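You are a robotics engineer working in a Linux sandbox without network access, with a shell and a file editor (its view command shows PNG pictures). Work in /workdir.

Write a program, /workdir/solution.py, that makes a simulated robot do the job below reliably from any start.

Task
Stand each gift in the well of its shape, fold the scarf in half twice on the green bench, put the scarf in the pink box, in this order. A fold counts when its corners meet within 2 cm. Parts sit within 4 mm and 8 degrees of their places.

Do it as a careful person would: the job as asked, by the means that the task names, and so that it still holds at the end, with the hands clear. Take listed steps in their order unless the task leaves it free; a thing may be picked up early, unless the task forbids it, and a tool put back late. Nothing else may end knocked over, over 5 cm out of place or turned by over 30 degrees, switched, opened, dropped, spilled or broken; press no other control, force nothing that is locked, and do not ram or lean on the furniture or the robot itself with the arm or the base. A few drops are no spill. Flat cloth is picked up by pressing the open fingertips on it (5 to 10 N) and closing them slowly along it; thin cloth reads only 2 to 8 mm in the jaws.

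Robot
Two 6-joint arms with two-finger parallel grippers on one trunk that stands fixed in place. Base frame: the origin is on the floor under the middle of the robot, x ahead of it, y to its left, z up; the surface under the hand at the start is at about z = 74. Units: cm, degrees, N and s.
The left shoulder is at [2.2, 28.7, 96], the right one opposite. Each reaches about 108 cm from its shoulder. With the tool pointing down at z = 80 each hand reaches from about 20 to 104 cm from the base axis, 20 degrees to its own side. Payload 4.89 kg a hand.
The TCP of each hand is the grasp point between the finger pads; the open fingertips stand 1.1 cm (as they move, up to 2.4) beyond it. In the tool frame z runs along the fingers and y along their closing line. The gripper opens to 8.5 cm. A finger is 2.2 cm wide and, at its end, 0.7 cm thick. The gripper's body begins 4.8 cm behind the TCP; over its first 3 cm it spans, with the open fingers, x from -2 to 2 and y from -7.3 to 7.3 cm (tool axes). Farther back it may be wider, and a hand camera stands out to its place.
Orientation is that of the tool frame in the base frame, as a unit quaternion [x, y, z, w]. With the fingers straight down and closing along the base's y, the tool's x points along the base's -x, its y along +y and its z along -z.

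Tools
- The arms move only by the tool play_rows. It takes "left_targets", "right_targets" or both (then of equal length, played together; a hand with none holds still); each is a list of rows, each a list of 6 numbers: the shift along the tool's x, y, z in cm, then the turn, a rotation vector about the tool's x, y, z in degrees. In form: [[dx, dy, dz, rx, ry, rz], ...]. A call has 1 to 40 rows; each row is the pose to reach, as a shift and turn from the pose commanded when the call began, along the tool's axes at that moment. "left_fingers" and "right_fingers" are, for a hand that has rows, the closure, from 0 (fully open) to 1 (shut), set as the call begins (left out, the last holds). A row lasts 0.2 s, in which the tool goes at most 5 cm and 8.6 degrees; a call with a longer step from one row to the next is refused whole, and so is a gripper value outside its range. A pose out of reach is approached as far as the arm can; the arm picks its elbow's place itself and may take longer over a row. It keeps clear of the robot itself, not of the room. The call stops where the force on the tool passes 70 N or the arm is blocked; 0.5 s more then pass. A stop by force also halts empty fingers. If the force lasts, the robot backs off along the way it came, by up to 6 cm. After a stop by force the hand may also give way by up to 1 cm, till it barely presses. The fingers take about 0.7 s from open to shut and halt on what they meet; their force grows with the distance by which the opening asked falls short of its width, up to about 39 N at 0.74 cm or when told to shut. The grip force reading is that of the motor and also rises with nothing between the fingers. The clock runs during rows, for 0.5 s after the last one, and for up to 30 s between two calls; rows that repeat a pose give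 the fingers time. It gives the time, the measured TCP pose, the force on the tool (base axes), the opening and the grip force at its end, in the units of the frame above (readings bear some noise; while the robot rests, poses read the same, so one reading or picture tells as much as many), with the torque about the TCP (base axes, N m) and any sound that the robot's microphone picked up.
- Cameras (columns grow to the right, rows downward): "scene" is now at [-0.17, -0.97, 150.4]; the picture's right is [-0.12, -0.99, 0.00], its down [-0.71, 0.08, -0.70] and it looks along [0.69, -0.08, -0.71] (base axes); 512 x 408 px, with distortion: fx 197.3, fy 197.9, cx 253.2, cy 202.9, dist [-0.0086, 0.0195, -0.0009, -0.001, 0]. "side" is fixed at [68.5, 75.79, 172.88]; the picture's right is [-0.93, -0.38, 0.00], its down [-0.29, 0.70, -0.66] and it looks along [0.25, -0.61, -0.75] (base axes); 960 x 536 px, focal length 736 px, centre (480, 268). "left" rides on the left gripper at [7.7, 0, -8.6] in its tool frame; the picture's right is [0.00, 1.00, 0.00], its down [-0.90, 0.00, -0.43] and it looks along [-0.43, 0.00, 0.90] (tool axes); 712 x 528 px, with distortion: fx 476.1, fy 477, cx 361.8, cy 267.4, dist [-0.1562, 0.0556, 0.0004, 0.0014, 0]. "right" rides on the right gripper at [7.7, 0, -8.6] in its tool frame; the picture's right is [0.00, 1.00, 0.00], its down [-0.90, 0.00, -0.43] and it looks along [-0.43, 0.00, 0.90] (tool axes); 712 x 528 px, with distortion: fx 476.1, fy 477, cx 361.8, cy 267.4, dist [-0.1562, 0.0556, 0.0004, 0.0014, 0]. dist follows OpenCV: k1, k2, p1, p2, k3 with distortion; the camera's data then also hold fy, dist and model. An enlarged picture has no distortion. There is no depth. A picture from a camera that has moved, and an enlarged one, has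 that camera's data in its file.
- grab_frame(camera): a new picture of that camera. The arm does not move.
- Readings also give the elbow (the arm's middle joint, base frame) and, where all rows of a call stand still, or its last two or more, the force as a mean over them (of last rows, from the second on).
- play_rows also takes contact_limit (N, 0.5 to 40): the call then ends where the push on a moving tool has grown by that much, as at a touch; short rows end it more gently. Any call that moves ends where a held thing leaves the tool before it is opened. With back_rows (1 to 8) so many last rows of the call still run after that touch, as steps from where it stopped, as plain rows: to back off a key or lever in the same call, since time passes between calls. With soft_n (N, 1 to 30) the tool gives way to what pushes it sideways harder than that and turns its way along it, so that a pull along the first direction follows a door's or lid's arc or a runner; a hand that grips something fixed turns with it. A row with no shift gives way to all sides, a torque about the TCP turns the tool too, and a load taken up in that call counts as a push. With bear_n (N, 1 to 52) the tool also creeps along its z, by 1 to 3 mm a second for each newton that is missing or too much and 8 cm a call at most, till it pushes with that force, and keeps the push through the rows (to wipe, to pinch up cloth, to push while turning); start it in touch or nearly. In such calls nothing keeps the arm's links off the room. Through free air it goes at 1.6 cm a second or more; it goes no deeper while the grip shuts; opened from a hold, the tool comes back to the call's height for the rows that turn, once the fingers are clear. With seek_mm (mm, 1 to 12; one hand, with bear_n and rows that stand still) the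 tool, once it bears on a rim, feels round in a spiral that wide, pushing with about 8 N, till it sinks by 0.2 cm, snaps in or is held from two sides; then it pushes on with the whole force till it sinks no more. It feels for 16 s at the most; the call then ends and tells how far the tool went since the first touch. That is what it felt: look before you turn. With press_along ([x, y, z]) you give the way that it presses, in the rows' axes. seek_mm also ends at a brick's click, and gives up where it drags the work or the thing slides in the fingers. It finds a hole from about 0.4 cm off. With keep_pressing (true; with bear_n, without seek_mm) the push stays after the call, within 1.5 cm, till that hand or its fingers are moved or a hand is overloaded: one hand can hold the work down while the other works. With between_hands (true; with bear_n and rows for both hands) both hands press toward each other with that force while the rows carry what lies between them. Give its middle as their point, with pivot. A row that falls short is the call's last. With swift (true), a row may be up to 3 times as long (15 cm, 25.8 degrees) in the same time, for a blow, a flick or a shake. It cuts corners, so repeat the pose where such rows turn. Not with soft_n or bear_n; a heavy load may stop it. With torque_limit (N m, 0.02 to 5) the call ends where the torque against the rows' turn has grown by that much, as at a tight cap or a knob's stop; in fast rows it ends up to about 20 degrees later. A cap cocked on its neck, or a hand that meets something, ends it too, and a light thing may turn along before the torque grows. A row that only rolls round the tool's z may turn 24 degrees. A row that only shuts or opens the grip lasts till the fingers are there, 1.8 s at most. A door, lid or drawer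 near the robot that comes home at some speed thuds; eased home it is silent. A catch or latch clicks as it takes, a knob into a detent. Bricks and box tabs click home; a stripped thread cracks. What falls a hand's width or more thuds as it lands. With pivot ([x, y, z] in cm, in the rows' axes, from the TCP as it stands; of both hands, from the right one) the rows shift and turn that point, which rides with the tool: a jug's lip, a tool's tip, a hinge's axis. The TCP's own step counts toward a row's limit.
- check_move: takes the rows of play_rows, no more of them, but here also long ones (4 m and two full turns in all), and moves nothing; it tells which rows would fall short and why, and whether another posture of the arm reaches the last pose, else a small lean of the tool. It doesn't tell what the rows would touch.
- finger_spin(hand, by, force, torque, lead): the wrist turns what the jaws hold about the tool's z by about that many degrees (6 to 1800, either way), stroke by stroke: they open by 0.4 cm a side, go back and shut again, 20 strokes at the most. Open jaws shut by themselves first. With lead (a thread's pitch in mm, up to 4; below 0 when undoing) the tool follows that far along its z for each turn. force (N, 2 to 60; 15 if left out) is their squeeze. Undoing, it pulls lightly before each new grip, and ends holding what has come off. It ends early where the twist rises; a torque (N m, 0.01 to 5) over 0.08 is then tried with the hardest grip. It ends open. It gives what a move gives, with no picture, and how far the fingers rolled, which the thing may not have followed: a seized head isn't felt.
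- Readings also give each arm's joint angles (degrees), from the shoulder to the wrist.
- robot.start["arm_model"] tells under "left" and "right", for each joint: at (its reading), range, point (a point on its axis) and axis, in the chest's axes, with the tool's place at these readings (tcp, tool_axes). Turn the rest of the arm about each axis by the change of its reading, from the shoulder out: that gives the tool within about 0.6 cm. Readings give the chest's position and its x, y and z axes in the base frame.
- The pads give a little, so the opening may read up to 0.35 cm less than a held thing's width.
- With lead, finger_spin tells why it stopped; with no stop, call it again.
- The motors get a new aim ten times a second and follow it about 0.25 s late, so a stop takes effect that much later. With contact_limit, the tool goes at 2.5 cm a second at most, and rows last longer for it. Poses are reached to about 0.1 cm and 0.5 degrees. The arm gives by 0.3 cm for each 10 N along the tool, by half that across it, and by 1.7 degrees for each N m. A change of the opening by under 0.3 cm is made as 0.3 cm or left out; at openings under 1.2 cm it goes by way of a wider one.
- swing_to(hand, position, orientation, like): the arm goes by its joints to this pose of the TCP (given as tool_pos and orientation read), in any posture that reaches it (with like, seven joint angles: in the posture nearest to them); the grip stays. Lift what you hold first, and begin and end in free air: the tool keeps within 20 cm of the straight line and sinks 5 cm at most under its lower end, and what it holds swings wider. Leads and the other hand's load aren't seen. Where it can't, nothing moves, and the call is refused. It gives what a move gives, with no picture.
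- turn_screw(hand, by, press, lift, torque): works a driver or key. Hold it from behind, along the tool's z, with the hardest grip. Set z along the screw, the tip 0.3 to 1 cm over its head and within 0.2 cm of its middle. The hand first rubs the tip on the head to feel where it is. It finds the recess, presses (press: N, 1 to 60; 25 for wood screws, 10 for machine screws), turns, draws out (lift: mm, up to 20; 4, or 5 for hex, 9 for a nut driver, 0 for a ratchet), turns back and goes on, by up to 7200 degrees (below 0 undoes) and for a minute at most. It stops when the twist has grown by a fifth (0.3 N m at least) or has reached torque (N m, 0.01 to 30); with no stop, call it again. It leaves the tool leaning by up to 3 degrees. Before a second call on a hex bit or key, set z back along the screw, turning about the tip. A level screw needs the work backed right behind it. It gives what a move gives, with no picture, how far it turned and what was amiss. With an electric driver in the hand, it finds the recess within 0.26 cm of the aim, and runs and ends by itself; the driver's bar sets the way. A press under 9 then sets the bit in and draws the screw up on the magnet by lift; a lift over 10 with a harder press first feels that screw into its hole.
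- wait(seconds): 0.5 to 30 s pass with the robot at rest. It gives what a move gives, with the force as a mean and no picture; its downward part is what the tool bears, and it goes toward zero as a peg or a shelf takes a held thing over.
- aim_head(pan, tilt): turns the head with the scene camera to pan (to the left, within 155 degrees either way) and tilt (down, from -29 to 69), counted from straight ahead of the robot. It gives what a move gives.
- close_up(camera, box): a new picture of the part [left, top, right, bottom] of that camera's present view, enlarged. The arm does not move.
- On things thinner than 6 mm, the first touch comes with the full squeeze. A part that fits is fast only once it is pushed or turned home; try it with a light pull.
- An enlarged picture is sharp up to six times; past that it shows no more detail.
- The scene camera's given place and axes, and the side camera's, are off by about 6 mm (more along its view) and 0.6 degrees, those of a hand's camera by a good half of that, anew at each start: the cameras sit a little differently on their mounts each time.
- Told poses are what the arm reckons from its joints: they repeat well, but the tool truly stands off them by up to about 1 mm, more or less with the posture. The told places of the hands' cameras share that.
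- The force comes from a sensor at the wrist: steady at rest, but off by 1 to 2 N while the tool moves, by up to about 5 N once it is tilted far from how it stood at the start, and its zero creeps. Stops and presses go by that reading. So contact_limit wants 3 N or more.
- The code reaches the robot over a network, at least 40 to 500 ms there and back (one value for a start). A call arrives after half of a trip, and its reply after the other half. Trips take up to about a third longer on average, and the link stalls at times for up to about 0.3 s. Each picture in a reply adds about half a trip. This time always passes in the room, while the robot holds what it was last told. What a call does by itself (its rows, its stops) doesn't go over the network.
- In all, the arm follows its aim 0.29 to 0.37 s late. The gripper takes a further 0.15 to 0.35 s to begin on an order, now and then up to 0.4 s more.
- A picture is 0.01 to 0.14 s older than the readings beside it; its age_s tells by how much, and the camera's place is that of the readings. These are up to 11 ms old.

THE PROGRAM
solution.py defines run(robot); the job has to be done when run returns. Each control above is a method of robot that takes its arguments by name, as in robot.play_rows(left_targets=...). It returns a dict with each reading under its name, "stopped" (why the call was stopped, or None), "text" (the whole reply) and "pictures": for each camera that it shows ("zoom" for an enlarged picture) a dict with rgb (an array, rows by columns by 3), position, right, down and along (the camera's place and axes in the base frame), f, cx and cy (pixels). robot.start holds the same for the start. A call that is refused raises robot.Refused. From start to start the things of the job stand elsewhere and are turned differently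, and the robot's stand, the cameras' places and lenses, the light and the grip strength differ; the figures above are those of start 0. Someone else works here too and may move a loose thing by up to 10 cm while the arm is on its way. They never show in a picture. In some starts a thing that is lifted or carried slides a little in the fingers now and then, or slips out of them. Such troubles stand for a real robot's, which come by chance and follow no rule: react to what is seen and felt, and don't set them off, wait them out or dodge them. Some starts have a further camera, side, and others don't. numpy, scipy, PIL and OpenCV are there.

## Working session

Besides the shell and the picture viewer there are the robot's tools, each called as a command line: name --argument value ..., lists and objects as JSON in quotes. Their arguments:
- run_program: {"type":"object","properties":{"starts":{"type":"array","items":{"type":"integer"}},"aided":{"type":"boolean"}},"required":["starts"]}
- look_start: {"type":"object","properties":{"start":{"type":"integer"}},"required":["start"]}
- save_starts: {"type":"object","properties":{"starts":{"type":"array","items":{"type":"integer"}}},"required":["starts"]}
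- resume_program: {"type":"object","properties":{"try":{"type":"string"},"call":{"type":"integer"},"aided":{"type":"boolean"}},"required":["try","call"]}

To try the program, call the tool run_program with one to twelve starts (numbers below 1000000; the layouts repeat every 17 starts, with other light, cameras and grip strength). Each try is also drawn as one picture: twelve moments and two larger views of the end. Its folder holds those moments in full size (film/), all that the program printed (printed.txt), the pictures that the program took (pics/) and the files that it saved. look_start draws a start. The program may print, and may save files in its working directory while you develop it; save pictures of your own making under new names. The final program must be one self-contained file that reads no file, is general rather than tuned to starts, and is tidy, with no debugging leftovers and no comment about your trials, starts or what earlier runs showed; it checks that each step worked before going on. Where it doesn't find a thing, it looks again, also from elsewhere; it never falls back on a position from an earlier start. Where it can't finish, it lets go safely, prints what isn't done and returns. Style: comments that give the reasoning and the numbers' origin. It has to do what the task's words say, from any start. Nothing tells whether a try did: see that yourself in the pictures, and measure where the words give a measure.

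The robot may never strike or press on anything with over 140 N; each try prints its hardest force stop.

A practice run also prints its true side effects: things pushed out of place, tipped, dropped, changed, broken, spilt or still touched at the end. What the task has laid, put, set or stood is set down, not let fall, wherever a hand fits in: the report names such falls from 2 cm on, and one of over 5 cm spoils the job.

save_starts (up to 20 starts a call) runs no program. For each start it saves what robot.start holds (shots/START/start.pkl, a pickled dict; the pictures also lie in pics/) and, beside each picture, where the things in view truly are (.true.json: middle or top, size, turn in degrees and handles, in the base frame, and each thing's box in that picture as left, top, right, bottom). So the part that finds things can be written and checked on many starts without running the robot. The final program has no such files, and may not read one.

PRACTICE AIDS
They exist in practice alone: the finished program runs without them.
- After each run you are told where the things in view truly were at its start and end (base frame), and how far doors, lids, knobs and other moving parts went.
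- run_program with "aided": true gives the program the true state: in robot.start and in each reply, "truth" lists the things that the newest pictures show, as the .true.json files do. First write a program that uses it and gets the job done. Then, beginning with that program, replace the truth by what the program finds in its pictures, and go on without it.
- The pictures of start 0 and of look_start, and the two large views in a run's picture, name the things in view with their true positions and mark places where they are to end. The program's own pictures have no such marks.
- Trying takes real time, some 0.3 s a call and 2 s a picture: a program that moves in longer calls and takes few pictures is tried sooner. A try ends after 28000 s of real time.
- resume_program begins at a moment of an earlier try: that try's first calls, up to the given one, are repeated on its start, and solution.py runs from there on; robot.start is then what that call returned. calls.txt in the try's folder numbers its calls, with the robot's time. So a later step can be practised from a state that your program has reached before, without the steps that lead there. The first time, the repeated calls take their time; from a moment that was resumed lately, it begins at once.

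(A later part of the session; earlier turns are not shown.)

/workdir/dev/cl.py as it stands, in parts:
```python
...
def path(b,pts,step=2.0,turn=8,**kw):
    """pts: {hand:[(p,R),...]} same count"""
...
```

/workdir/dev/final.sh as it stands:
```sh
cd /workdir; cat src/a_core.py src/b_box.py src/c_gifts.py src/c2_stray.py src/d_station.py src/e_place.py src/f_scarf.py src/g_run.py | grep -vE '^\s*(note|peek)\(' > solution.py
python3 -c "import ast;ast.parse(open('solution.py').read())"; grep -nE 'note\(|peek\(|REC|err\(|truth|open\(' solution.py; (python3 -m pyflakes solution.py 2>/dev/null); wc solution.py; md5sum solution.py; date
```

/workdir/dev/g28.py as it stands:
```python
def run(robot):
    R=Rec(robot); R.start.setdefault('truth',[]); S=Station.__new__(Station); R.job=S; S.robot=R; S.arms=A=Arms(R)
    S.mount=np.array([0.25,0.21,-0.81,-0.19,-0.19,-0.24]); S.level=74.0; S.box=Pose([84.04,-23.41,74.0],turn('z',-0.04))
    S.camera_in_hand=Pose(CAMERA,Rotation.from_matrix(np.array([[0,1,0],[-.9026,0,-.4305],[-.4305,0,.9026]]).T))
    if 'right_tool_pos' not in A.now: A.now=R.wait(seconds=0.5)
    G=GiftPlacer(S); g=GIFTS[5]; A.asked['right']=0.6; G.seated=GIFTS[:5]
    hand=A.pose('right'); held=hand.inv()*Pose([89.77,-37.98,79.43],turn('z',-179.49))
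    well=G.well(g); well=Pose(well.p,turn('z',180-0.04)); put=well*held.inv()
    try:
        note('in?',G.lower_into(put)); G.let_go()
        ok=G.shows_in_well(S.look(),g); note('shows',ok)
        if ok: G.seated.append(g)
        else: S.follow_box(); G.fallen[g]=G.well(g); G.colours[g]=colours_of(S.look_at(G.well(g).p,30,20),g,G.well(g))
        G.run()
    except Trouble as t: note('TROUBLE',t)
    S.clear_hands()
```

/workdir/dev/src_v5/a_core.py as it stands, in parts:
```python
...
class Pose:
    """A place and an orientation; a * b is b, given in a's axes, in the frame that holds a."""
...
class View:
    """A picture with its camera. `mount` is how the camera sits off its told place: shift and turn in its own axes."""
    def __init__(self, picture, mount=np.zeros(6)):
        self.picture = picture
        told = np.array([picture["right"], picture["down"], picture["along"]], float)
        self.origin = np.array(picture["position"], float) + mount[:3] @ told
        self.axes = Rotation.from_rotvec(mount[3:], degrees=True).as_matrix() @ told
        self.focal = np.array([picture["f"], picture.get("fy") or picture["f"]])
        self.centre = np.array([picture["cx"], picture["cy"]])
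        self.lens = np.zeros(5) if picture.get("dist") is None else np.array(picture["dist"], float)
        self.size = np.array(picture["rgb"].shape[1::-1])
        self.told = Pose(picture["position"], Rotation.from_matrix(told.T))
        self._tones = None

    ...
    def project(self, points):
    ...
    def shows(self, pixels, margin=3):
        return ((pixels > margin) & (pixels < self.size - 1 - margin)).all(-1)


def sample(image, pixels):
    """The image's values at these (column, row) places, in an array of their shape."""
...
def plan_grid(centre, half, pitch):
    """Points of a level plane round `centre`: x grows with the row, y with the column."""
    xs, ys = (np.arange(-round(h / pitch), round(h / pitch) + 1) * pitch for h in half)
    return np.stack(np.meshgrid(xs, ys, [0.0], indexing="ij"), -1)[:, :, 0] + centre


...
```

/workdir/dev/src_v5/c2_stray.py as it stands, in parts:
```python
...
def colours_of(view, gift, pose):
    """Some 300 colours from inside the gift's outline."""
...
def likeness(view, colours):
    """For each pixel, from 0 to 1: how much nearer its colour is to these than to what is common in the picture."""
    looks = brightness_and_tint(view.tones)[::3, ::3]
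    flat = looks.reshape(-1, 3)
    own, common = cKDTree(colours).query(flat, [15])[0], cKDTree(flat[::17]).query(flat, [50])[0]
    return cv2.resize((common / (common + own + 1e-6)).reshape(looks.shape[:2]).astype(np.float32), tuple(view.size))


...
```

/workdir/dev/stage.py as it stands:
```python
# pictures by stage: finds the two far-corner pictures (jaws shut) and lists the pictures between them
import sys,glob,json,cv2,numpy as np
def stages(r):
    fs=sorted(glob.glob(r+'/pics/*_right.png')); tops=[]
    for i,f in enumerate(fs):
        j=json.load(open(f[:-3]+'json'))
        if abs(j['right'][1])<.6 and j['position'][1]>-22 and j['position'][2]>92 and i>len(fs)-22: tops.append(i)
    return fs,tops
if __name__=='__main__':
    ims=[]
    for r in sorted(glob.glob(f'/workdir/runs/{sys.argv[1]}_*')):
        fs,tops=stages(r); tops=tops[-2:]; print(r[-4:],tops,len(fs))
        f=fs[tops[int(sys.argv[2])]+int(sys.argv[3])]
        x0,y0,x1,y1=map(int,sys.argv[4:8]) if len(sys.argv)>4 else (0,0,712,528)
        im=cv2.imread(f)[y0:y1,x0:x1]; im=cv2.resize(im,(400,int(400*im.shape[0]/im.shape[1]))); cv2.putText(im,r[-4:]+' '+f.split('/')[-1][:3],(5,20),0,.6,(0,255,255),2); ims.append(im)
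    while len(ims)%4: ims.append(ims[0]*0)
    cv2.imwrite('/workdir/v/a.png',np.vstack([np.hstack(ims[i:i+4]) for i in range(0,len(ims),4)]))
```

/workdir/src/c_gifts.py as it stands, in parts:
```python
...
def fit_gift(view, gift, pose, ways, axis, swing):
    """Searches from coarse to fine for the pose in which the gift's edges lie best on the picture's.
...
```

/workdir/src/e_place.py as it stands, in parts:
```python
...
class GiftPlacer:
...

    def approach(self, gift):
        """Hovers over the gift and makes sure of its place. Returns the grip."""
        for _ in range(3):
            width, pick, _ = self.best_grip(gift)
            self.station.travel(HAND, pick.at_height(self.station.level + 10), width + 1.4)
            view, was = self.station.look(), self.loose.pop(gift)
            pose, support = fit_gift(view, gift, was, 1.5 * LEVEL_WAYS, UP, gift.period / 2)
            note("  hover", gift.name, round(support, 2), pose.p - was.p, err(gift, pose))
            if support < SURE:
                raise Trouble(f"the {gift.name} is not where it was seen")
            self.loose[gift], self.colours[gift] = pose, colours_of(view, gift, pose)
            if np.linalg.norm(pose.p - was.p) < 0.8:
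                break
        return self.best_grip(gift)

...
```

```bash
cd /workdir; for s in 5002 5008 5005; do echo == $s; grep -vE "found|final|  grip|marks" runs/091_start$s/log.txt | cut -c1-150; done
```

```text
== 5002
  spot [ 84. -28.  74.] 0 0.74
  sight [ 84.4 -28.8  74. ] 0 0.86
cal [ 84.02 -28.43  73.98] 0.0401410322912794 [ 0.07 -0.5   0.08  0.48 -0.21  0.08] 0.9872881355932204 73.98
variant 1
  hover ring box 0.62 [0.  0.1 0. ] err [ 0.01  0.07 -0.02] tilt 0
ring box t 49.2 3.6 -23 0
  slid 0.0 0.53 err [-0.03  0.01  0.01] tilt 1
  LIE 0 1.5
  in 0 0 True [0.   0.01 1.53] [0.8, -0.5, 1.0]
  in 0.13 0 True [-0.1   0.06  1.51] [0.7, -0.4, 0.5]
  in -0.13 0 True [0.11 0.   2.4 ] [-1.0, -0.1, 0.5]
  in 0.28 0 True [-0.22  0.    2.37] [0.5, -0.5, 0.8]
  in 0 0.12 True [ 0.   -0.14  1.53] [-0.4, -0.6, 1.4]
  sits ring box 0.6 [-0.03 -0.11  0.  ] 0.0 err [-0.11  0.   -0.02] tilt 0
  hover pill box 0.61 [0. 0. 0.] err [ 0.04 -0.01 -0.02] tilt 0
pill box t 106.6 3.2 0 0
  slid 0.0 0.48 err [-0.02 -0.01 -0.02] tilt 0
  LIE -0.25 0.4
  in 0 0 True [0.06 0.03 1.31] [1.0, -0.4, 0.8]
  in 0.13 0 True [-0.08 -0.01  1.42] [0.6, -0.5, 1.0]
  in -0.13 0 True [0.18 0.02 0.42] [0.2, -0.2, 1.0]
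  sits pill box 0.62 [-0.17  0.03  0.  ] 0.0 err [-0.05  0.04 -0.02] tilt 0
  hover scarf ring 0.62 [-0.02  0.02  0.  ] err [-0.05  0.06 -0.02] tilt 0
scarf ring t 153.9 2.2 0 0
  slid 0.03 0.35 err [ 0.05  0.04 -0.08] tilt 0
  LIE 0 0.8
  in 0 0 True [-0.07 -0.    0.82] [0.1, -0.2, 0.9]
  in 0.13 0 True [-0.13  0.03  0.82] [-0.5, -0.8, 1.0]
  in -0.13 0 True [ 0.12 -0.04  1.82] [0.0, -0.7, 1.1]
  in 0.28 0 True [-0.3   0.01  1.8 ] [0.5, -0.4, 1.3]
  in 0 0.12 True [-0.01 -0.08  0.82] [-0.1, -0.2, 0.8]
  sits scarf ring 0.54 [-0.05 -0.06  0.  ] 0.0 err [-0.02  0.04 -0.02] tilt 0
  hover locket box 0.58 [-0.02  0.07  0.  ] err [-0.04 -0.01 -0.02] tilt 0
locket box t 216.0 2.8 -21 -90
  slid -0.02 0.51 err [ 0.07 -0.01 -0.  ] tilt 1
  LIE 0 1.3
  in 0 0 True [0.04 0.04 1.3 ] [-0.1, -0.3, 0.8]
  in 0.13 0 True [-0.01  0.07  1.3 ] [-0.3, -0.7, 1.1]
  in -0.13 0 True [ 0.03 -0.12  1.31] [0.0, -0.2, 1.5]
  in 0.28 0 True [-0.03  0.29  2.28] [0.0, -0.4, 1.0]
  in 0 0.12 True [-0.08 -0.02  1.31] [-0.1, 0.1, 0.9]
  sits locket box 0.66 [-0.06  0.13  0.  ] 0.0 err [ 0.06  0.13 -0.02] tilt 0
  hover brooch box 0.62 [0.02 0.   0.  ] err [ 0.06 -0.03 -0.07] tilt 0
brooch box t 272.8 3.46 -52 -90
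  slid 0.03 0.59 err [ 0.04  0.02 -0.06] tilt 1
  LIE 0 0.5
  in 0 0 True [ 0.02 -0.04  0.52] [0.0, 0.0, 1.4]
  in 0.13 0 True [-0.02  0.08  1.36] [-0.1, -0.1, 0.5]
  in -0.13 0 True [-0.01 -0.1   0.52] [0.1, -0.1, 1.1]
  sits brooch box 0.68 [0.  0.1 0. ] 1.1 err [0.03 0.2  0.03] tilt 0
  hover scent bottle 0.69 [ 0.   -0.03  0.  ] err [-0.02  0.01 -0.07] tilt 0
scent bottle t 314.3 1.8 -50 -90
  slid 0.0 0.44 err [0.1  0.04 0.  ] tilt 0
  LIE 0.25 0.5
  in 0 0 True [0.04 0.1  1.43] [0.0, 0.9, 0.7]
  in 0.13 0 True [-0.02  0.11  1.4 ] [0.5, -0.3, 0.2]
  in -0.13 0 True [-0.01 -0.05  1.53] [-0.2, 0.2, 1.5]
  in 0.28 0 True [-0.02  0.34  0.52] [0.2, 0.2, 0.8]
  sits scent bottle 0.56 [-0.02  0.11  0.  ] 0.0 err [0.01 0.12 0.03] tilt 0
  hover lipstick case 0.64 [0.02 0.05 0.  ] err [ 0.02 -0.03 -0.02] tilt 0
lipstick case t 364.9 2.1 -21 0
  slid 0.0 0.6 err [ 0.01  0.04 -0.05] tilt 0
  LIE 0 1.0
  in 0 0 True [-0.03  0.02  1.01] [0.0, -0.3, 0.7]
  in 0.13 0 True [-0.06  0.02  1.02] [-0.1, -0.3, 0.8]
  in -0.13 0 True [ 0.12 -0.02  1.87] [-0.7, -0.6, 0.8]
  in 0.28 0 True [-0.2  -0.02  1.87] [0.1, -0.3, 0.1]
  in 0 0.12 True [-0.04 -0.13  1.02] [0.1, 0.0, 1.1]
  sits lipstick case 0.57 [-0.03 -0.11  0.  ] 1.1 err [-0.01 -0.   -0.02] tilt 0
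  refit [-0.07 -0.07  0.  ] -0.14 0.57
END 435.9
== 5008
  spot [ 86. -24.  74.] 0 0.82
  sight [ 84.  -23.6  74. ] 0 0.85
cal [ 83.91 -23.54  73.97] 0.23640666288531803 [-0.24 -0.01  0.01  0.09 -0.19  0.48] 0.9872881355932204 73.97
variant 2
  hover ring box 0.62 [0.02 0.1  0.  ] err [-0.04 -0.06 -0.03] tilt 0
ring box t 44.3 3.6 -37 0
  slid 0.03 0.48 err [-0.04  0.   -0.1 ] tilt 1
  LIE 0 1.3
  in 0 0 True [-0.04 -0.01  1.24] [0.1, -0.4, 1.2]
  in 0.13 0 True [-0.12 -0.03  1.27] [-0.2, -0.4, 1.0]
  in -0.13 0 True [0.09 0.01 2.08] [-0.4, 0.2, 1.0]
  in 0.28 0 True [-0.26  0.06  2.19] [0.1, -0.1, -0.3]
  in 0 0.12 True [ 0.03 -0.09  2.14] [-0.7, -0.5, 2.0]
  in 0 -0.12 True [0.01 0.15 2.06] [0.0, -0.7, 0.2]
  in -0.28 0 True [0.26 0.01 2.26] [-0.1, 0.5, 1.1]
  in 0.45 0 True [-0.44  0.03  2.26] [0.3, -0.8, 0.9]
  in -0.45 0 True [ 0.48 -0.04  2.24] [-0.5, -0.3, 1.4]
  in 0 0 True [-0.    0.02  1.27] [-0.5, -0.5, 1.1]
  sits ring box 0.64 [-0.05 -0.05  0.  ] 1.1 err [-0.1  -0.11 -0.03] tilt 0
   MOVED pill box [64.8, -16.1, 75.2] [60.4, -21.1, 75.2] 0 call 87 pic 11
  hover pill box 0.09 [ 0.4  -0.17  0.  ] err [ 4.82  4.72 -0.03] tilt 0
TROUBLE the pill box is not where it was seen
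  sight [ 84.31 -23.54  73.97] 0 0.8
  refit [-0.03 -0.03  0.  ] -0.01 0.9
  stray pill box 0.58 0.61 [ 60.36 -21.24  74.13] 2 err [-0.03 -0.1   0.13] tilt 0
  hover pill box 0.6 [0.05 0.02 0.  ] err [ 0.02 -0.09 -0.03] tilt 0
pill box t 194.5 3.2 3 0
  slid 0.05 0.47 err [-0.02  0.01 -0.1 ] tilt 1
  LIE 0 0.5
  in 0 0 True [-0.05 -0.01  0.5 ] [-0.5, -0.2, 1.2]
  in 0.13 0 True [-0.1   0.02  0.52] [-0.3, 0.3, 1.5]
  in -0.13 0 True [ 0.18 -0.01  1.49] [-0.3, -0.4, 1.1]
  in 0.28 0 True [-0.31 -0.    1.47] [-0.1, -0.7, 0.6]
  in 0 0.12 True [ 0.03 -0.07  1.37] [-0.1, 0.7, 0.9]
  in 0 -0.12 True [-0.06  0.1   0.51] [-0.3, -0.3, 1.3]
  sits pill box 0.62 [-0.16  0.03  0.  ] 0.0 err [-0.11 -0.06 -0.03] tilt 0
  hover scarf ring 0.59 [-0.05  0.08  0.  ] err [-0.09 -0.05 -0.03] tilt 0
scarf ring t 267.0 2.2 0 0
  slid -0.02 0.37 err [ 0.   -0.01 -0.01] tilt 1
  LIE 0.25 0.5
  in 0 0 True [ 0.03 -0.01  1.47] [0.0, -0.3, 0.8]
  in 0.13 0 True [-0.18 -0.    1.43] [-0.3, 0.1, 0.1]
  in -0.13 0 True [ 0.06 -0.01  1.47] [0.8, -0.1, 1.8]
  in 0.28 0 True [-0.27 -0.03  0.47] [0.3, -0.1, 1.5]
  sits scarf ring 0.54 [-0.03 -0.1   0.  ] 0.0 err [-0.09 -0.11 -0.03] tilt 0
  hover locket box 0.6 [-0.08  0.02  0.  ] err [-0.06 -0.08 -0.03] tilt 0
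locket box t 324.2 2.8 -59 -90
  slid 0.05 0.41 err [ 0.02 -0.1  -0.14] tilt 0
  LIE 0 1.0
  in 0 0 True [-0.04  0.06  0.95] [0.2, -0.9, 0.9]
  in 0.13 0 True [0.02 0.16 0.95] [-0.3, -0.6, 1.4]
  in -0.13 0 True [ 0.   -0.05  1.81] [0.6, 1.1, 0.4]
  in 0.28 0 True [0.02 0.2  1.83] [0.3, -0.8, 0.4]
  in 0 0.12 True [-0.05 -0.05  1.8 ] [0.0, 0.1, 0.4]
  in 0 -0.12 True [0.11 0.04 1.8 ] [-0.7, -0.3, 1.6]
  in -0.28 0 True [ 0.01 -0.33  1.88] [0.1, 0.3, 0.5]
  in 0.45 0 True [0.03 0.51 2.  ] [-0.4, 0.0, 1.1]
  in -0.45 0 True [ 0.   -0.44  1.92] [0.3, 0.0, 0.9]
  in 0 0 True [ 0.03 -0.01  1.67] [-0.2, -0.6, 0.1]
TROUBLE the locket box did not go into its well
   MOVED locket box [75.2, -32.9, 79.7] [63.8, -48.4, 75.3] 0 call 274 pic 33
  sight [ 83.91 -23.54  73.97] 0 0.79
  refit [-0.06 -0.07  0.  ] 0.05 0.84
  stray locket box 0.73 0.59 [ 63.73 -48.4   73.96] 2 err [-0.09 -0.05 -0.04] tilt 0
  hover locket box 0.6 [0.   0.03 0.  ] err [-0.09 -0.01 -0.03] tilt 0
locket box t 461.3 2.8 -89 -90
  slid 0.03 0.41 err [ 0.03 -0.05 -0.07] tilt 0
  LIE 0 1.0
  in 0 0 True [ 0.03 -0.03  0.94] [0.0, 0.2, 1.7]
  in 0.13 0 True [-0.02  0.1   0.96] [-0.5, -1.0, 1.1]
  in -0.13 0 True [ 0.02 -0.17  1.89] [-0.4, -0.2, 1.1]
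  in 0.28 0 True [0.01 0.32 1.94] [0.3, -0.6, 1.6]
  in 0 0.12 True [-0.1  -0.    0.93] [0.3, -0.5, 1.4]
  sits locket box 0.64 [-0.16  0.03  0.  ] 1.1 err [-0.01  0.09 -0.03] tilt 0
  hover brooch box 0.64 [0.   0.02 0.  ] err [-0.05 -0.06 -0.08] tilt 0
brooch box t 521.6 3.46 23 -90
  slid 0.0 0.46 err [ 0.   -0.01  0.02] tilt 0
  LIE 0 1.5
  in 0 0 True [-0.02 -0.01  1.47] [-0.2, -0.2, 1.6]
  in 0.13 0 True [0.02 0.08 1.48] [-0.2, -0.5, 0.9]
  in -0.13 0 True [-0.07 -0.1   2.35] [0.2, -0.3, 0.8]
  in 0.28 0 True [-0.01  0.3   2.47] [-0.2, -0.2, 0.8]
  in 0 0.12 True [-0.11  0.08  1.47] [0.0, 0.1, 1.4]
  sits brooch box 0.7 [-0.13  0.03  0.  ] 0.0 err [-0.06  0.01  0.02] tilt 0
  hover scent bottle 0.61 [-0.08 -0.03  0.  ] err [-0.06 -0.15 -0.08] tilt 0
scent bottle t 584.8 1.8 64 -90
  slid 0.02 0.37 err [ 0.02 -0.01 -0.01] tilt 0
  LIE -0.25 0.4
  in 0 0 True [-0.03 -0.02  0.36] [0.3, -0.9, 1.8]
  sits scent bottle 0.53 [-0.1   0.11  0.  ] 1.1 err [-0.03  0.03  0.02] tilt 0
  hover lipstick case 0.67 [ 0.02 -0.02  0.  ] err [-0.07 -0.04 -0.03] tilt 0
lipstick case t 620.4 2.1 7 0
  slid 0.03 0.51 err [-0.01 -0.04 -0.08] tilt 0
  LIE 0 0.8
  in 0 0 True [ 0.   -0.05  0.77] [0.0, -1.1, 1.2]
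  in 0.13 0 True [-0.14  0.    0.79] [0.6, -0.6, 0.8]
  in -0.13 0 True [ 0.12 -0.04  1.72] [-0.1, -0.8, 0.7]
  in 0.28 0 True [-0.22  0.06  1.63] [0.3, -0.3, -0.3]
  in 0 0.12 True [-0.06 -0.13  1.64] [0.3, -0.9, 1.2]
  in 0 -0.12 True [-0.04  0.1   1.67] [-0.5, -0.1, 1.5]
  in -0.28 0 True [0.28 0.03 1.78] [0.3, -0.2, 1.6]
  in 0.45 0 True [-0.36  0.03  1.68] [0.7, -0.9, 0.6]
  in -0.45 0 True [ 0.49 -0.04  1.78] [0.2, -0.6, 1.6]
  in 0 0 True [-0.06 -0.03  1.64] [-0.3, -0.3, 1.2]
TROUBLE the lipstick case did not go into its well
   MOVED lipstick case [84.0, -38.3, 82.7] [63.8, -48.3, 77.2] 0 call 464 pic 55
  sight [ 83.91 -23.54  73.97] 0 0.71
  refit [-0.15 -0.11  0.  ] -0.01 0.65
  stray lipstick case 0.51 0.62 [ 63.7  -48.41  74.05] 0 err [-0.1  -0.11  0.05] tilt 0
  hover lipstick case 0.66 [0.05 0.   0.  ] err [-0.05 -0.11 -0.03] tilt 0
lipstick case t 757.7 2.1 1 0
  slid 0.03 0.5 err [-0.04 -0.04 -0.05] tilt 1
  LIE 0 0.8
  in 0 0 True [0.08 0.03 0.8 ] [-0.1, -0.6, 2.0]
  in 0.13 0 True [-0.14 -0.02  0.81] [-0.2, -0.9, 1.3]
  in -0.13 0 True [0.12 0.03 1.71] [0.1, -0.3, 1.4]
  in 0.28 0 True [-0.29  0.    0.8 ] [0.0, -0.3, 1.4]
  sits lipstick case 0.65 [-0.27 -0.08  0.  ] 0.0 err [-0.06 -0.09 -0.03] tilt 0
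  refit [-0.08 -0.01  0.  ] -0.15 0.61
END 819.2
== 5005
  spot [ 84. -23.  74.] 0 0.81
  sight [ 84.4 -23.8  74. ] 0 0.8
cal [ 84.06 -23.41  74.03] -0.1153335374102941 [ 0.26  0.23 -0.83 -0.18 -0.17 -0.31] 0.9745762711864406 74.03
variant 0
  hover ring box 0.57 [-0.23  0.23  0.  ] err [0.04 0.03 0.03] tilt 0
ring box t 39.9 3.6 16 0
  slid 0.0 0.44 err [-0.02 -0.06  0.07] tilt 0
  LIE 0 0.5
  in 0 0 True [ 0.06 -0.01  0.52] [0.2, -0.2, 0.3]
  in 0.13 0 True [-0.15  0.02  0.51] [0.2, -0.1, 0.9]
  in -0.13 0 True [0.07 0.01 1.39] [-0.6, -1.1, 0.6]
  in 0.28 0 True [-0.19 -0.02  1.4 ] [0.5, -0.8, -0.3]
  in 0 0.12 True [ 0.   -0.13  0.53] [-0.4, 0.0, 0.6]
  sits ring box 0.57 [-0.06 -0.32  0.  ] 0.0 err [-0.02 -0.21  0.03] tilt 0
TROUBLE the ring box does not sit in its well
  sight [ 84.06 -23.41  74.03] 0 0.78
  refit [ 0.01 -0.    0.  ] -0.06 0.91
  stray ring box 0.81 0.61 [ 92.81 -32.89  78.12] 178 err [ 0.05  0.01 -0.08] tilt 0
  hover pill box 0.59 [ 0.03 -0.03  0.  ] err [0.09 0.05 0.03] tilt 0
pill box t 133.2 3.2 0 0
  slid 0.0 0.44 err [-0.01 -0.06  0.03] tilt 0
  LIE 0.25 0.5
  in 0 0 True [-0.11  0.02  1.44] [-1.0, -1.0, 0.3]
  in 0.13 0 True [-0.1   0.02  1.45] [-0.4, -0.1, 0.7]
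  in -0.13 0 True [0.15 0.03 1.52] [0.0, -0.4, 0.9]
  in 0.28 0 True [-0.28  0.03  0.55] [-0.1, 0.0, 0.3]
  sits pill box 0.62 [-0.13  0.13  0.  ] 0.0 err [-0.08  0.15  0.03] tilt 0
  hover scarf ring 0.62 [-0.13  0.    0.  ] err [0.03 0.06 0.03] tilt 0
scarf ring t 184.8 2.2 0 0
   STOP call 141 195.5 stopped in row 6 (right hand): the held thing left the tool; the commanded pose is now the measured one
TROUBLE a move was stopped: stopped in row 6 (right hand): the held thing left the tool; the commanded pose is now the measured one
   MOVED scarf ring [66.5, -15.6, 75.2] [66.4, -13.3, 75.0] 90 call 147 pic 27
  sight [ 84.46 -23.41  74.03] 0 0.77
  refit [0.05 0.02 0.  ] -0.04 0.86
  stray scarf ring 0.53 0.57 [ 66.49 -14.32  75.09] 82 err [-0.03  0.16  0.25] tilt 90
  hover locket box 0.59 [-0.08 -0.07  0.  ] err [ 0.01 -0.    0.03] tilt 0
locket box t 229.3 2.8 -51 90
  slid -0.08 0.36 err [0.14 0.   0.15] tilt 1
  LIE 0 1.5
  in 0 0 True [ 0.02 -0.02  1.53] [0.5, 0.5, 0.6]
  in 0.13 0 True [-0.07 -0.13  1.51] [-0.4, -0.3, 0.7]
  in -0.13 0 True [0.01 0.05 2.34] [0.0, -0.7, 0.4]
  in 0.28 0 True [-0.04 -0.32  2.5 ] [-0.7, -0.3, 0.2]
  in 0 0.12 True [0.1  0.01 2.39] [-0.7, -1.1, 0.3]
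  in 0 -0.12 True [-0.09 -0.03  1.53] [-0.2, -0.2, 0.6]
  sits locket box 0.59 [-0.1  -0.02  0.  ] 2.2 err [0.05 0.03 0.03] tilt 0
  hover brooch box 0.66 [-0.05 -0.02  0.  ] err [ 0.08  0.04 -0.02] tilt 0
brooch box t 294.1 3.46 12 90
  slid -0.02 0.5 err [0.14 0.09 0.01] tilt 0
  LIE -0.25 0.4
  in 0 0 True [-0.03  0.06  1.32] [0.0, -0.3, 0.2]
  in 0.13 0 True [ 0.02 -0.09  1.4 ] [-1.0, -0.7, 0.2]
  in -0.13 0 True [0.02 0.18 0.41] [-0.4, -0.7, 0.4]
  sits brooch box 0.61 [-0.03 -0.03  0.  ] -1.1 err [0.   0.11 0.08] tilt 0
  hover scent bottle 0.6 [-0.12 -0.07  0.  ] err [ 0.03  0.04 -0.02] tilt 0
scent bottle t 333.4 1.8 46 90
  slid 0.12 0.35 err [0.12 0.02 0.04] tilt 3
  LIE 0 0.8
  in 0 0 True [ 0.03 -0.07  1.07] [0.2, -0.8, 0.7]
  in 0.13 0 True [-0.01 -0.12  1.08] [0.0, -0.5, 1.6]
  in -0.13 0 True [-0.05  0.08  1.08] [-0.4, -0.4, 0.3]
  in 0.28 0 True [ 0.01 -0.16  1.8 ] [0.3, 1.4, 0.5]
  in 0 0.12 True [0.11 0.01 1.92] [-0.2, -0.6, -0.4]
  in 0 -0.12 True [-0.09  0.02  1.06] [0.3, -0.4, 0.8]
  sits scent bottle 0.51 [-0.06  0.11  0.  ] 0.0 err [0.07 0.03 0.08] tilt 0
  hover lipstick case 0.68 [ 0.02 -0.02  0.  ] err [0.12 0.05 0.03] tilt 0
lipstick case t 398.7 2.1 26 0
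  slid 0.0 0.42 err [-0.05 -0.06  0.04] tilt 0
  LIE 0 1.3
  in 0 0 True [-0.09  0.04  1.32] [-0.1, -0.1, -0.1]
  in 0.13 0 True [-0.12 -0.03  1.32] [0.1, 0.2, 0.0]
  in -0.13 0 True [ 0.13 -0.01  1.31] [-0.5, -0.4, 0.7]
  in 0.28 0 True [-0.22 -0.01  2.21] [0.5, -0.9, 0.1]
  in 0 0.12 True [ 0.06 -0.11  1.32] [-0.4, -0.7, 0.5]
  sits lipstick case 0.62 [ 0.1  -0.08  0.  ] 0.0 err [0.03 0.05 0.03] tilt 0
  stray scarf ring 0.51 0.58 [ 66.41 -14.41  75.24] 89 err [-0.01  0.09  0.25] tilt 90
  turn 2.2 -90 30 -> [ 65.57 -48.17  76.33] 0 -59
  regrip 2.08 [ 0.02 -0.    0.02]
   MOVED scarf ring [66.4, -13.3, 75.0] [63.7, -48.1, 75.2] 0 call 357 pic 53
  stray scarf ring 0.52 0.61 [ 63.83 -48.31  73.97] 7 err [ 0.11 -0.08 -0.04] tilt 0
  hover scarf ring 0.56 [-0.05  0.12  0.  ] err [0.06 0.04 0.03] tilt 0
scarf ring t 502.1 2.2 5 -15
   STOP call 374 510.8 stopped in row 11 (right hand): the held thing left the tool; the commanded pose is now the measured one
TROUBLE a move was stopped: stopped in row 11 (right hand): the held thing left the tool; the commanded pose is now the measured one
   MOVED scarf ring [63.7, -48.0, 75.2] [63.4, -43.8, 75.2] 0 call 380 pic 58
  sight [ 84.46 -23.41  74.03] 0 0.66
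  refit [0.05 0.   0.  ] -0.15 0.61
  stray scarf ring 0.51 0.6 [ 63.56 -44.1   73.96] 9 err [ 0.1  -0.13 -0.06] tilt 0
  hover scarf ring 0.59 [-0.05  0.17  0.  ] err [0.05 0.04 0.03] tilt 0
scarf ring t 543.6 2.2 2 -15
   STOP call 409 550.8 stopped in row 5 (right hand): the held thing left the tool; the commanded pose is now the measured one
TROUBLE a move was stopped: stopped in row 5 (right hand): the held thing left the tool; the commanded pose is now the measured one
  sight [ 84.46 -23.41  74.03] 0 0.66
  refit [ 0.05 -0.    0.  ] -0.15 0.62
  stray scarf ring 0.52 0.56 [ 63.24 -43.84  73.97] 1 err [ 0.04  0.05 -0.03] tilt 0
  hover scarf ring 0.58 [0.   0.02 0.  ] err [0.04 0.06 0.03] tilt 0
scarf ring t 595.9 2.2 7 -15
   MOVED scarf ring [63.2, -43.9, 75.2] [65.1, -50.8, 75.2] 0 call 452 pic 78
TROUBLE the jaws do not read the width of the scarf ring
  sight [ 84.46 -23.41  74.03] 0 0.66
  refit [0.04 0.02 0.  ] -0.14 0.62
  stray scarf ring 0.5 0.24 [ 42.93 -36.41  75.59] 70 err [-22.14  13.26   0.8 ] tilt 0
  stray scarf ring 0.42 0.39 [ 55.74 -51.55  72.3 ] 49 err [-8.46 -0.76 -2.11] tilt 0
  stray scarf ring 0.4 0.27 [ 77.78 -84.78  75.5 ] 66 err [ 12.59 -35.07   0.8 ] tilt 0
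  stray scarf ring 0.55 0.23 [ 42.74 -26.61  74.05] 63 err [-22.36  23.12  -0.6 ] tilt 0
  stray scarf ring 0.54 0.27 [ 57.58 -45.81  73.62] 88 err [-8.72  5.02 -1.54] tilt 0
TROUBLE the scarf ring is lost
  hover scarf ring 0.58 [-0.07 -0.05  0.  ] err [0.05 0.1  0.03] tilt 0
scarf ring t 753.3 2.2 0 -15
  slid -0.13 0.35 err [-0.01  0.05  0.17] tilt 1
  LIE 0 1.0
  in 0 0 True [-0.04  0.    1.02] [-0.2, -0.1, -0.1]
  in 0.13 0 True [-0.06  0.01  1.03] [0.5, -0.7, 0.7]
  in -0.13 0 True [ 0.14 -0.02  2.02] [-0.2, 0.3, -0.1]
  in 0.28 0 True [-0.28  0.06  2.02] [-0.2, -0.2, 0.1]
  in 0 0.12 True [-0.02 -0.16  1.99] [0.5, -0.3, -0.7]
  in 0 -0.12 True [0.01 0.13 2.02] [-0.2, -0.9, -0.1]
  in -0.28 0 True [0.24 0.01 2.02] [-0.4, -0.5, 0.3]
  in 0.45 0 True [-0.41  0.04  2.02] [0.0, -0.5, 0.2]
  in -0.45 0 True [ 0.44 -0.15  2.02] [-0.4, -0.6, 0.0]
  in 0 0 True [-0.02  0.    1.02] [-0.8, -0.1, 0.6]
  sits scarf ring 0.53 [-0.03  0.03  0.  ] 0.0 err [-0.09  0.07  0.03] tilt 0
  refit [0.12 0.02 0.  ] -0.12 0.59
END 847.2
```

```bash
cd /workdir; cat > dev/lo2.py <<'E'
import sys,glob,os,pickle,re
sys.path.insert(0,'/workdir/dev')
from replay import *
from multiprocessing import Pool
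def load(f):
    d=pickle.load(open(f,'rb')); d['pic']['rgb']=cv2.imdecode(d['pic']['rgb'],1)[...,::-1].copy(); return d
def tags(r):
    out=[]
    for f in sorted(glob.glob(r+'/p[0-9]*.pkl')):
        try: d=pickle.load(open(f,'rb'))
        except Exception: continue
        if isinstance(d,dict) and 'tag' in d: out.append((f,d['tag'],d['truth'] is not None))
    return out
if __name__=='__main__':
    for r in sorted(glob.glob('/workdir/runs/0[4-9]*')):
        if not os.path.exists(r+'/log.txt') or 'stray' not in open(r+'/log.txt').read(): continue
        t=tags(r); print(r[-13:],[f[-7:-4] for f,g,tr in t if 'locate' in g and tr], re.findall(r'stray (\w+)',open(r+'/log.txt').read()))
E
sh dev/final.sh >/dev/null; python3 dev/lo2.py; python3 - <<'E'
import pickle,cv2,numpy as np
ims=[cv2.resize(cv2.imdecode(pickle.load(open(f'/workdir/runs/091_start5005/p{k:03d}.pkl','rb'))['pic']['rgb'],1),None,fx=.6,fy=.6) for k in range(83,89)]
cv2.imwrite('/tmp/pm.png',np.vstack([np.hstack(ims[:3]),np.hstack(ims[3:])]))
E
```

```text
044_start1758 ['009', '010', '011', '012', '013', '014', '015', '016', '017', '025', '026', '027', '028', '029', '030', '031', '032', '033', '034', '035', '036', '037', '038', '039', '040', '041', '042', '043', '044', '045', '057', '058', '059', '060', '061', '062', '073', '074', '075', '086', '087', '088', '112', '113', '114', '115', '116', '117', '118', '119', '120', '121', '122', '123', '147', '148', '149', '173', '174', '175', '187', '188', '189'] ['ring', 'ring', 'ring', 'pill', 'pill', 'pill', 'pill', 'pill', 'pill', 'scarf', 'scarf', 'scarf', 'scarf', 'locket', 'locket', 'locket', 'brooch', 'scent', 'lipstick']
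046_start1735 ['021', '022', '023', '024', '025', '026'] ['locket']
046_start1760 ['037', '038', '039'] ['pill']
058_start1771 ['014', '015', '016', '017', '018', '019'] ['pill']
058_start1773 ['017', '018', '019'] ['scarf']
058_start1780 ['037', '038', '039'] ['locket']
064_start2046 ['012', '013', '014', '015', '016', '017'] ['pill']
064_start2048 ['025', '026', '027', '028', '029', '030'] ['brooch']
064_start2053 ['009', '010', '011', '012', '013', '014', '046', '047', '048'] ['ring', 'ring', 'locket']
064_start2054 ['037', '038', '039'] ['locket']
064_start2056 ['011', '012', '013', '027', '028', '029', '030', '031', '032'] ['ring', 'locket']
091_start5005 ['015', '016', '017', '031', '032', '033', '050', '051', '052', '053', '054', '055', '062', '063', '064', '071', '072', '073', '074', '075', '076', '083', '084', '085', '086', '087', '088', '089', '090', '091', '092', '093', '094', '095', '096', '097', '098', '099', '100', '101', '102', '103', '104', '105', '106', '107', '108', '109', '110', '111', '112'] ['ring', 'scarf', 'scarf', 'scarf', 'scarf', 'scarf', 'scarf', 'scarf', 'scarf', 'scarf', 'scarf']
091_start5008 ['016', '017', '018', '019', '020', '021', '037', '038', '039', '059', '060', '061'] ['pill', 'locket', 'lipstick']
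```

View /tmp/pm.png

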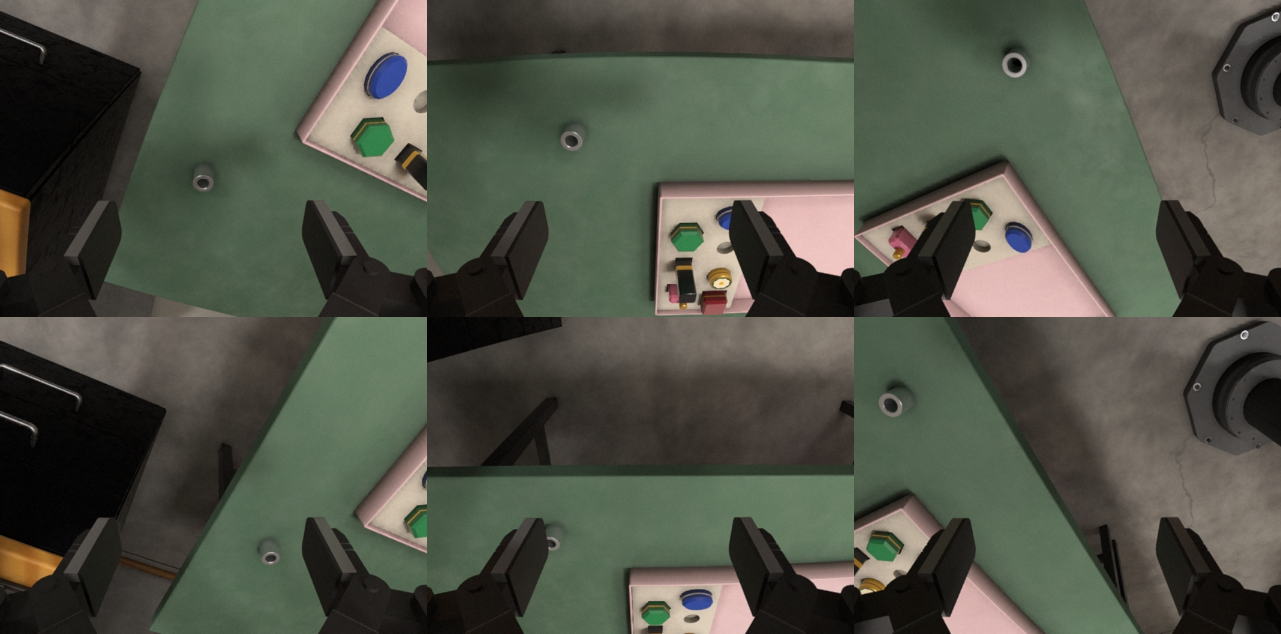

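```bash
cd /workdir; cat > dev/lo3.py <<'E'
import sys
sys.path.insert(0,'/workdir/dev')
from lo2 import *
cv2.setNumThreads(1)
def job(r):
    t=tags(r); out=[]; col={}
    for f,g,tr in t:
        if g.startswith('approach') and tr:
            d=load(f); v=S.View(d['pic'],d['mount']); h=np.array(d['last']['right_tool_pos'])
            for e in d['truth']:
                if e['name'] in S.WELLS and e['name'] not in col and np.linalg.norm(np.subtract(e['centre'],h)[:2])<1.5 and e['tilt']<5:
                    G=[x for x in S.GIFTS if x.name==e['name']][0]
                    p,s=S.fit_gift(v,G,S.Pose([*e['centre'][:2],74.0]),.4*S.LEVEL_WAYS,S.UP,G.period/2)
                    col[G.name]=S.colours_of(v,G,p)
    fs=[f for f,g,tr in t if 'locate' in g and tr]
    for i in range(0,len(fs)-2,3):
        ds=[load(f) for f in fs[i:i+3]]; views=[S.View(d['pic'],d['mount']) for d in ds]
        v=views[1]; mid=np.array(ds[1]['pic']['position'])+[11,0,0]
        truth={}
        for d in ds:
            for e in d['truth']:
                if e['name'] in S.WELLS: truth[e['name']]=e
        for name,e in truth.items():
            c=np.array(e['centre'])
            if name not in col or (np.abs(c-mid)[:2]>[12,14]).any(): continue
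            if sum(bool(v.shows(v.project(c))) and v.project(c)[1]<340 for v in views)<2: continue
            others=np.array([o['centre'] for n,o in truth.items() if n!=name]).reshape(-1,3)
            layer=S.plan_grid(np.array([*mid[:2],74.]),(13,15),.4).reshape(-1,3)
            grid=np.vstack([layer+z*S.UP for z in np.arange(1,4.5,.4)])
            grid=grid[S.cdist(grid[:,:2],others[:,:2]).min(1,initial=np.inf)>2]
            a=b=0
            for v in views:
                px=v.project(grid); L=S.likeness(v,col[name]); m=(v.shows(px)&(px[...,1]<400))/3
                a=a+S.sample(cv2.GaussianBlur(L,(0,0),15),px)*m; b=b+S.sample(cv2.blur(L,(150,150)),px)*m
            res=[]
            for w in (0,.5,.8,1):
                k=(a-w*b).argmax(); far=np.linalg.norm((grid-c)[:,:2],axis=1)>4
                res.append((np.linalg.norm(grid[k]-c),a[k],(a-w*b)[~far].max()-(a-w*b)[far].max()))
            out.append((r[-13:],fs[i][-7:-4],name,c[0]>71 and c[2]>76.2 and abs(c[1]-ds[0]['box'][0][1])<18,res))
    return out
if __name__=='__main__':
    rs=[r for r in sorted(glob.glob('/workdir/runs/0[4-9]*')) if os.path.exists(r+'/log.txt') and 'stray' in open(r+'/log.txt').read()]
    A=sum(Pool(8).map(job,rs,1),[]); pickle.dump(A,open('/tmp/lo3.pkl','wb'))
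    for j,w in enumerate((0,.5,.8,1)):
        print('w',w,{n:'%d/%d'%(sum(a[4][j][0]>1.8 for a in A if a[2]==n),sum(a[2]==n for a in A)) for n in S.WELLS},'median err %.2f'%np.median([a[4][j][0] for a in A]))
    for a in A:
        if any(x[0]>1.8 for x in a[4]): print(a[:4],' | '.join('%.1f %.2f %.2f'%x for x in a[4]))
E
nproc; time python3 dev/lo3.py | cut -c1-200 | head -70
```

```text
2
multiprocessing.pool.RemoteTraceback: 
"""
Traceback (most recent call last):
  File "/workdir/dev/lo3.py", line 9, in job
    d=load(f); v=S.View(d['pic'],d['mount']); h=np.array(d['last']['right_tool_pos'])
                 ~~~~~~^^^^^^^^^^^^^^^^^^^^^
  File "/workdir/solution.py", line 195, in __init__
    self.origin = np.array(picture["position"], float) + mount[:3] @ told
                                                         ~~~~~^^^^
TypeError: 'NoneType' object is not subscriptable
"""

The above exception was the direct cause of the following exception:

Traceback (most recent call last):
  File "/workdir/dev/lo3.py", line 43, in <module>
    A=sum(Pool(8).map(job,rs,1),[]); pickle.dump(A,open('/tmp/lo3.pkl','wb'))
          ~~~~~~~~~~~^^^^^^^^^^
TypeError: 'NoneType' object is not subscriptable

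real	1m21.642s
user	1m46.892s
sys	0m0.691s
```

```bash
cd /workdir; python3 - <<'E'
s=open('dev/lo2.py').read()
s=s.replace("[...,::-1].copy(); return d","""[...,::-1].copy()
    if d['mount'] is None or d['box'] is None:
        l=[l for l in open(os.path.dirname(f)+'/log.txt') if l.startswith('cal')][0]; b=re.findall(r'\\[(.*?)\\]',l)
        d['mount']=np.array(b[1].split(),float); d['box']=(np.array(b[0].split(),float),0)
    return d""")
open('dev/lo2.py','w').write(s)
E
sed -i 's/Pool(8)/Pool(2)/' dev/lo3.py; time python3 dev/lo3.py | cut -c1-200 | head -70
```

```text
w 0 {'locket box': '3/33', 'scarf ring': '7/35', 'pill box': '2/27', 'ring box': '0/9', 'brooch box': '0/12', 'lipstick case': '1/7', 'scent bottle': '0/10'} median err 0.47
w 0.5 {'locket box': '2/33', 'scarf ring': '3/35', 'pill box': '1/27', 'ring box': '0/9', 'brooch box': '0/12', 'lipstick case': '1/7', 'scent bottle': '0/10'} median err 0.42
w 0.8 {'locket box': '2/33', 'scarf ring': '2/35', 'pill box': '1/27', 'ring box': '0/9', 'brooch box': '0/12', 'lipstick case': '1/7', 'scent bottle': '0/10'} median err 0.47
w 1 {'locket box': '2/33', 'scarf ring': '2/35', 'pill box': '1/27', 'ring box': '0/9', 'brooch box': '0/12', 'lipstick case': '1/7', 'scent bottle': '0/10'} median err 0.42
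('044_start1758', '025', 'scarf ring', np.False_) 12.7 0.49 -0.14 | 12.7 0.49 -0.10 | 12.7 0.49 -0.05 | 12.7 0.49 -0.02
('044_start1758', '028', 'scarf ring', np.False_) 17.3 0.43 -0.01 | 1.0 0.42 0.02 | 2.2 0.42 0.04 | 2.2 0.42 0.05
('044_start1758', '073', 'locket box', np.False_) 2.2 0.66 0.46 | 2.2 0.66 0.43 | 2.2 0.66 0.41 | 2.2 0.66 0.40
('044_start1758', '086', 'locket box', np.False_) 2.1 0.64 0.46 | 2.1 0.64 0.43 | 2.1 0.64 0.41 | 2.1 0.64 0.40
('044_start1758', '112', 'pill box', np.False_) 2.7 0.54 0.18 | 2.7 0.54 0.19 | 2.7 0.54 0.19 | 2.7 0.54 0.20
('044_start1758', '112', 'scarf ring', np.True_) 10.6 0.44 -0.00 | 0.6 0.44 0.04 | 0.6 0.44 0.06 | 0.4 0.44 0.07
('044_start1758', '147', 'scarf ring', np.True_) 7.9 0.46 -0.02 | 0.2 0.44 0.04 | 0.6 0.43 0.08 | 0.6 0.43 0.10
('044_start1758', '173', 'pill box', np.False_) 15.9 0.48 -0.02 | 1.0 0.46 0.10 | 1.0 0.46 0.15 | 1.0 0.46 0.16
('044_start1758', '173', 'scarf ring', np.True_) 7.1 0.46 -0.05 | 19.7 0.45 -0.01 | 0.3 0.40 0.02 | 0.3 0.40 0.04
('044_start1758', '187', 'scarf ring', np.True_) 6.2 0.44 -0.01 | 0.7 0.43 0.08 | 0.7 0.43 0.10 | 0.7 0.43 0.11
('046_start1760', '037', 'locket box', np.True_) 2.1 0.46 0.18 | 0.8 0.45 0.19 | 0.8 0.45 0.19 | 0.8 0.45 0.18
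('064_start2053', '046', 'scarf ring', np.True_) 11.8 0.47 -0.03 | 11.8 0.47 -0.01 | 0.5 0.43 0.00 | 0.5 0.43 0.01
('091_start5008', '059', 'lipstick case', np.False_) 1.8 0.51 0.18 | 1.8 0.51 0.22 | 1.8 0.51 0.25 | 1.8 0.51 0.27
real	1m5.260s
user	2m8.359s
sys	0m0.633s
```

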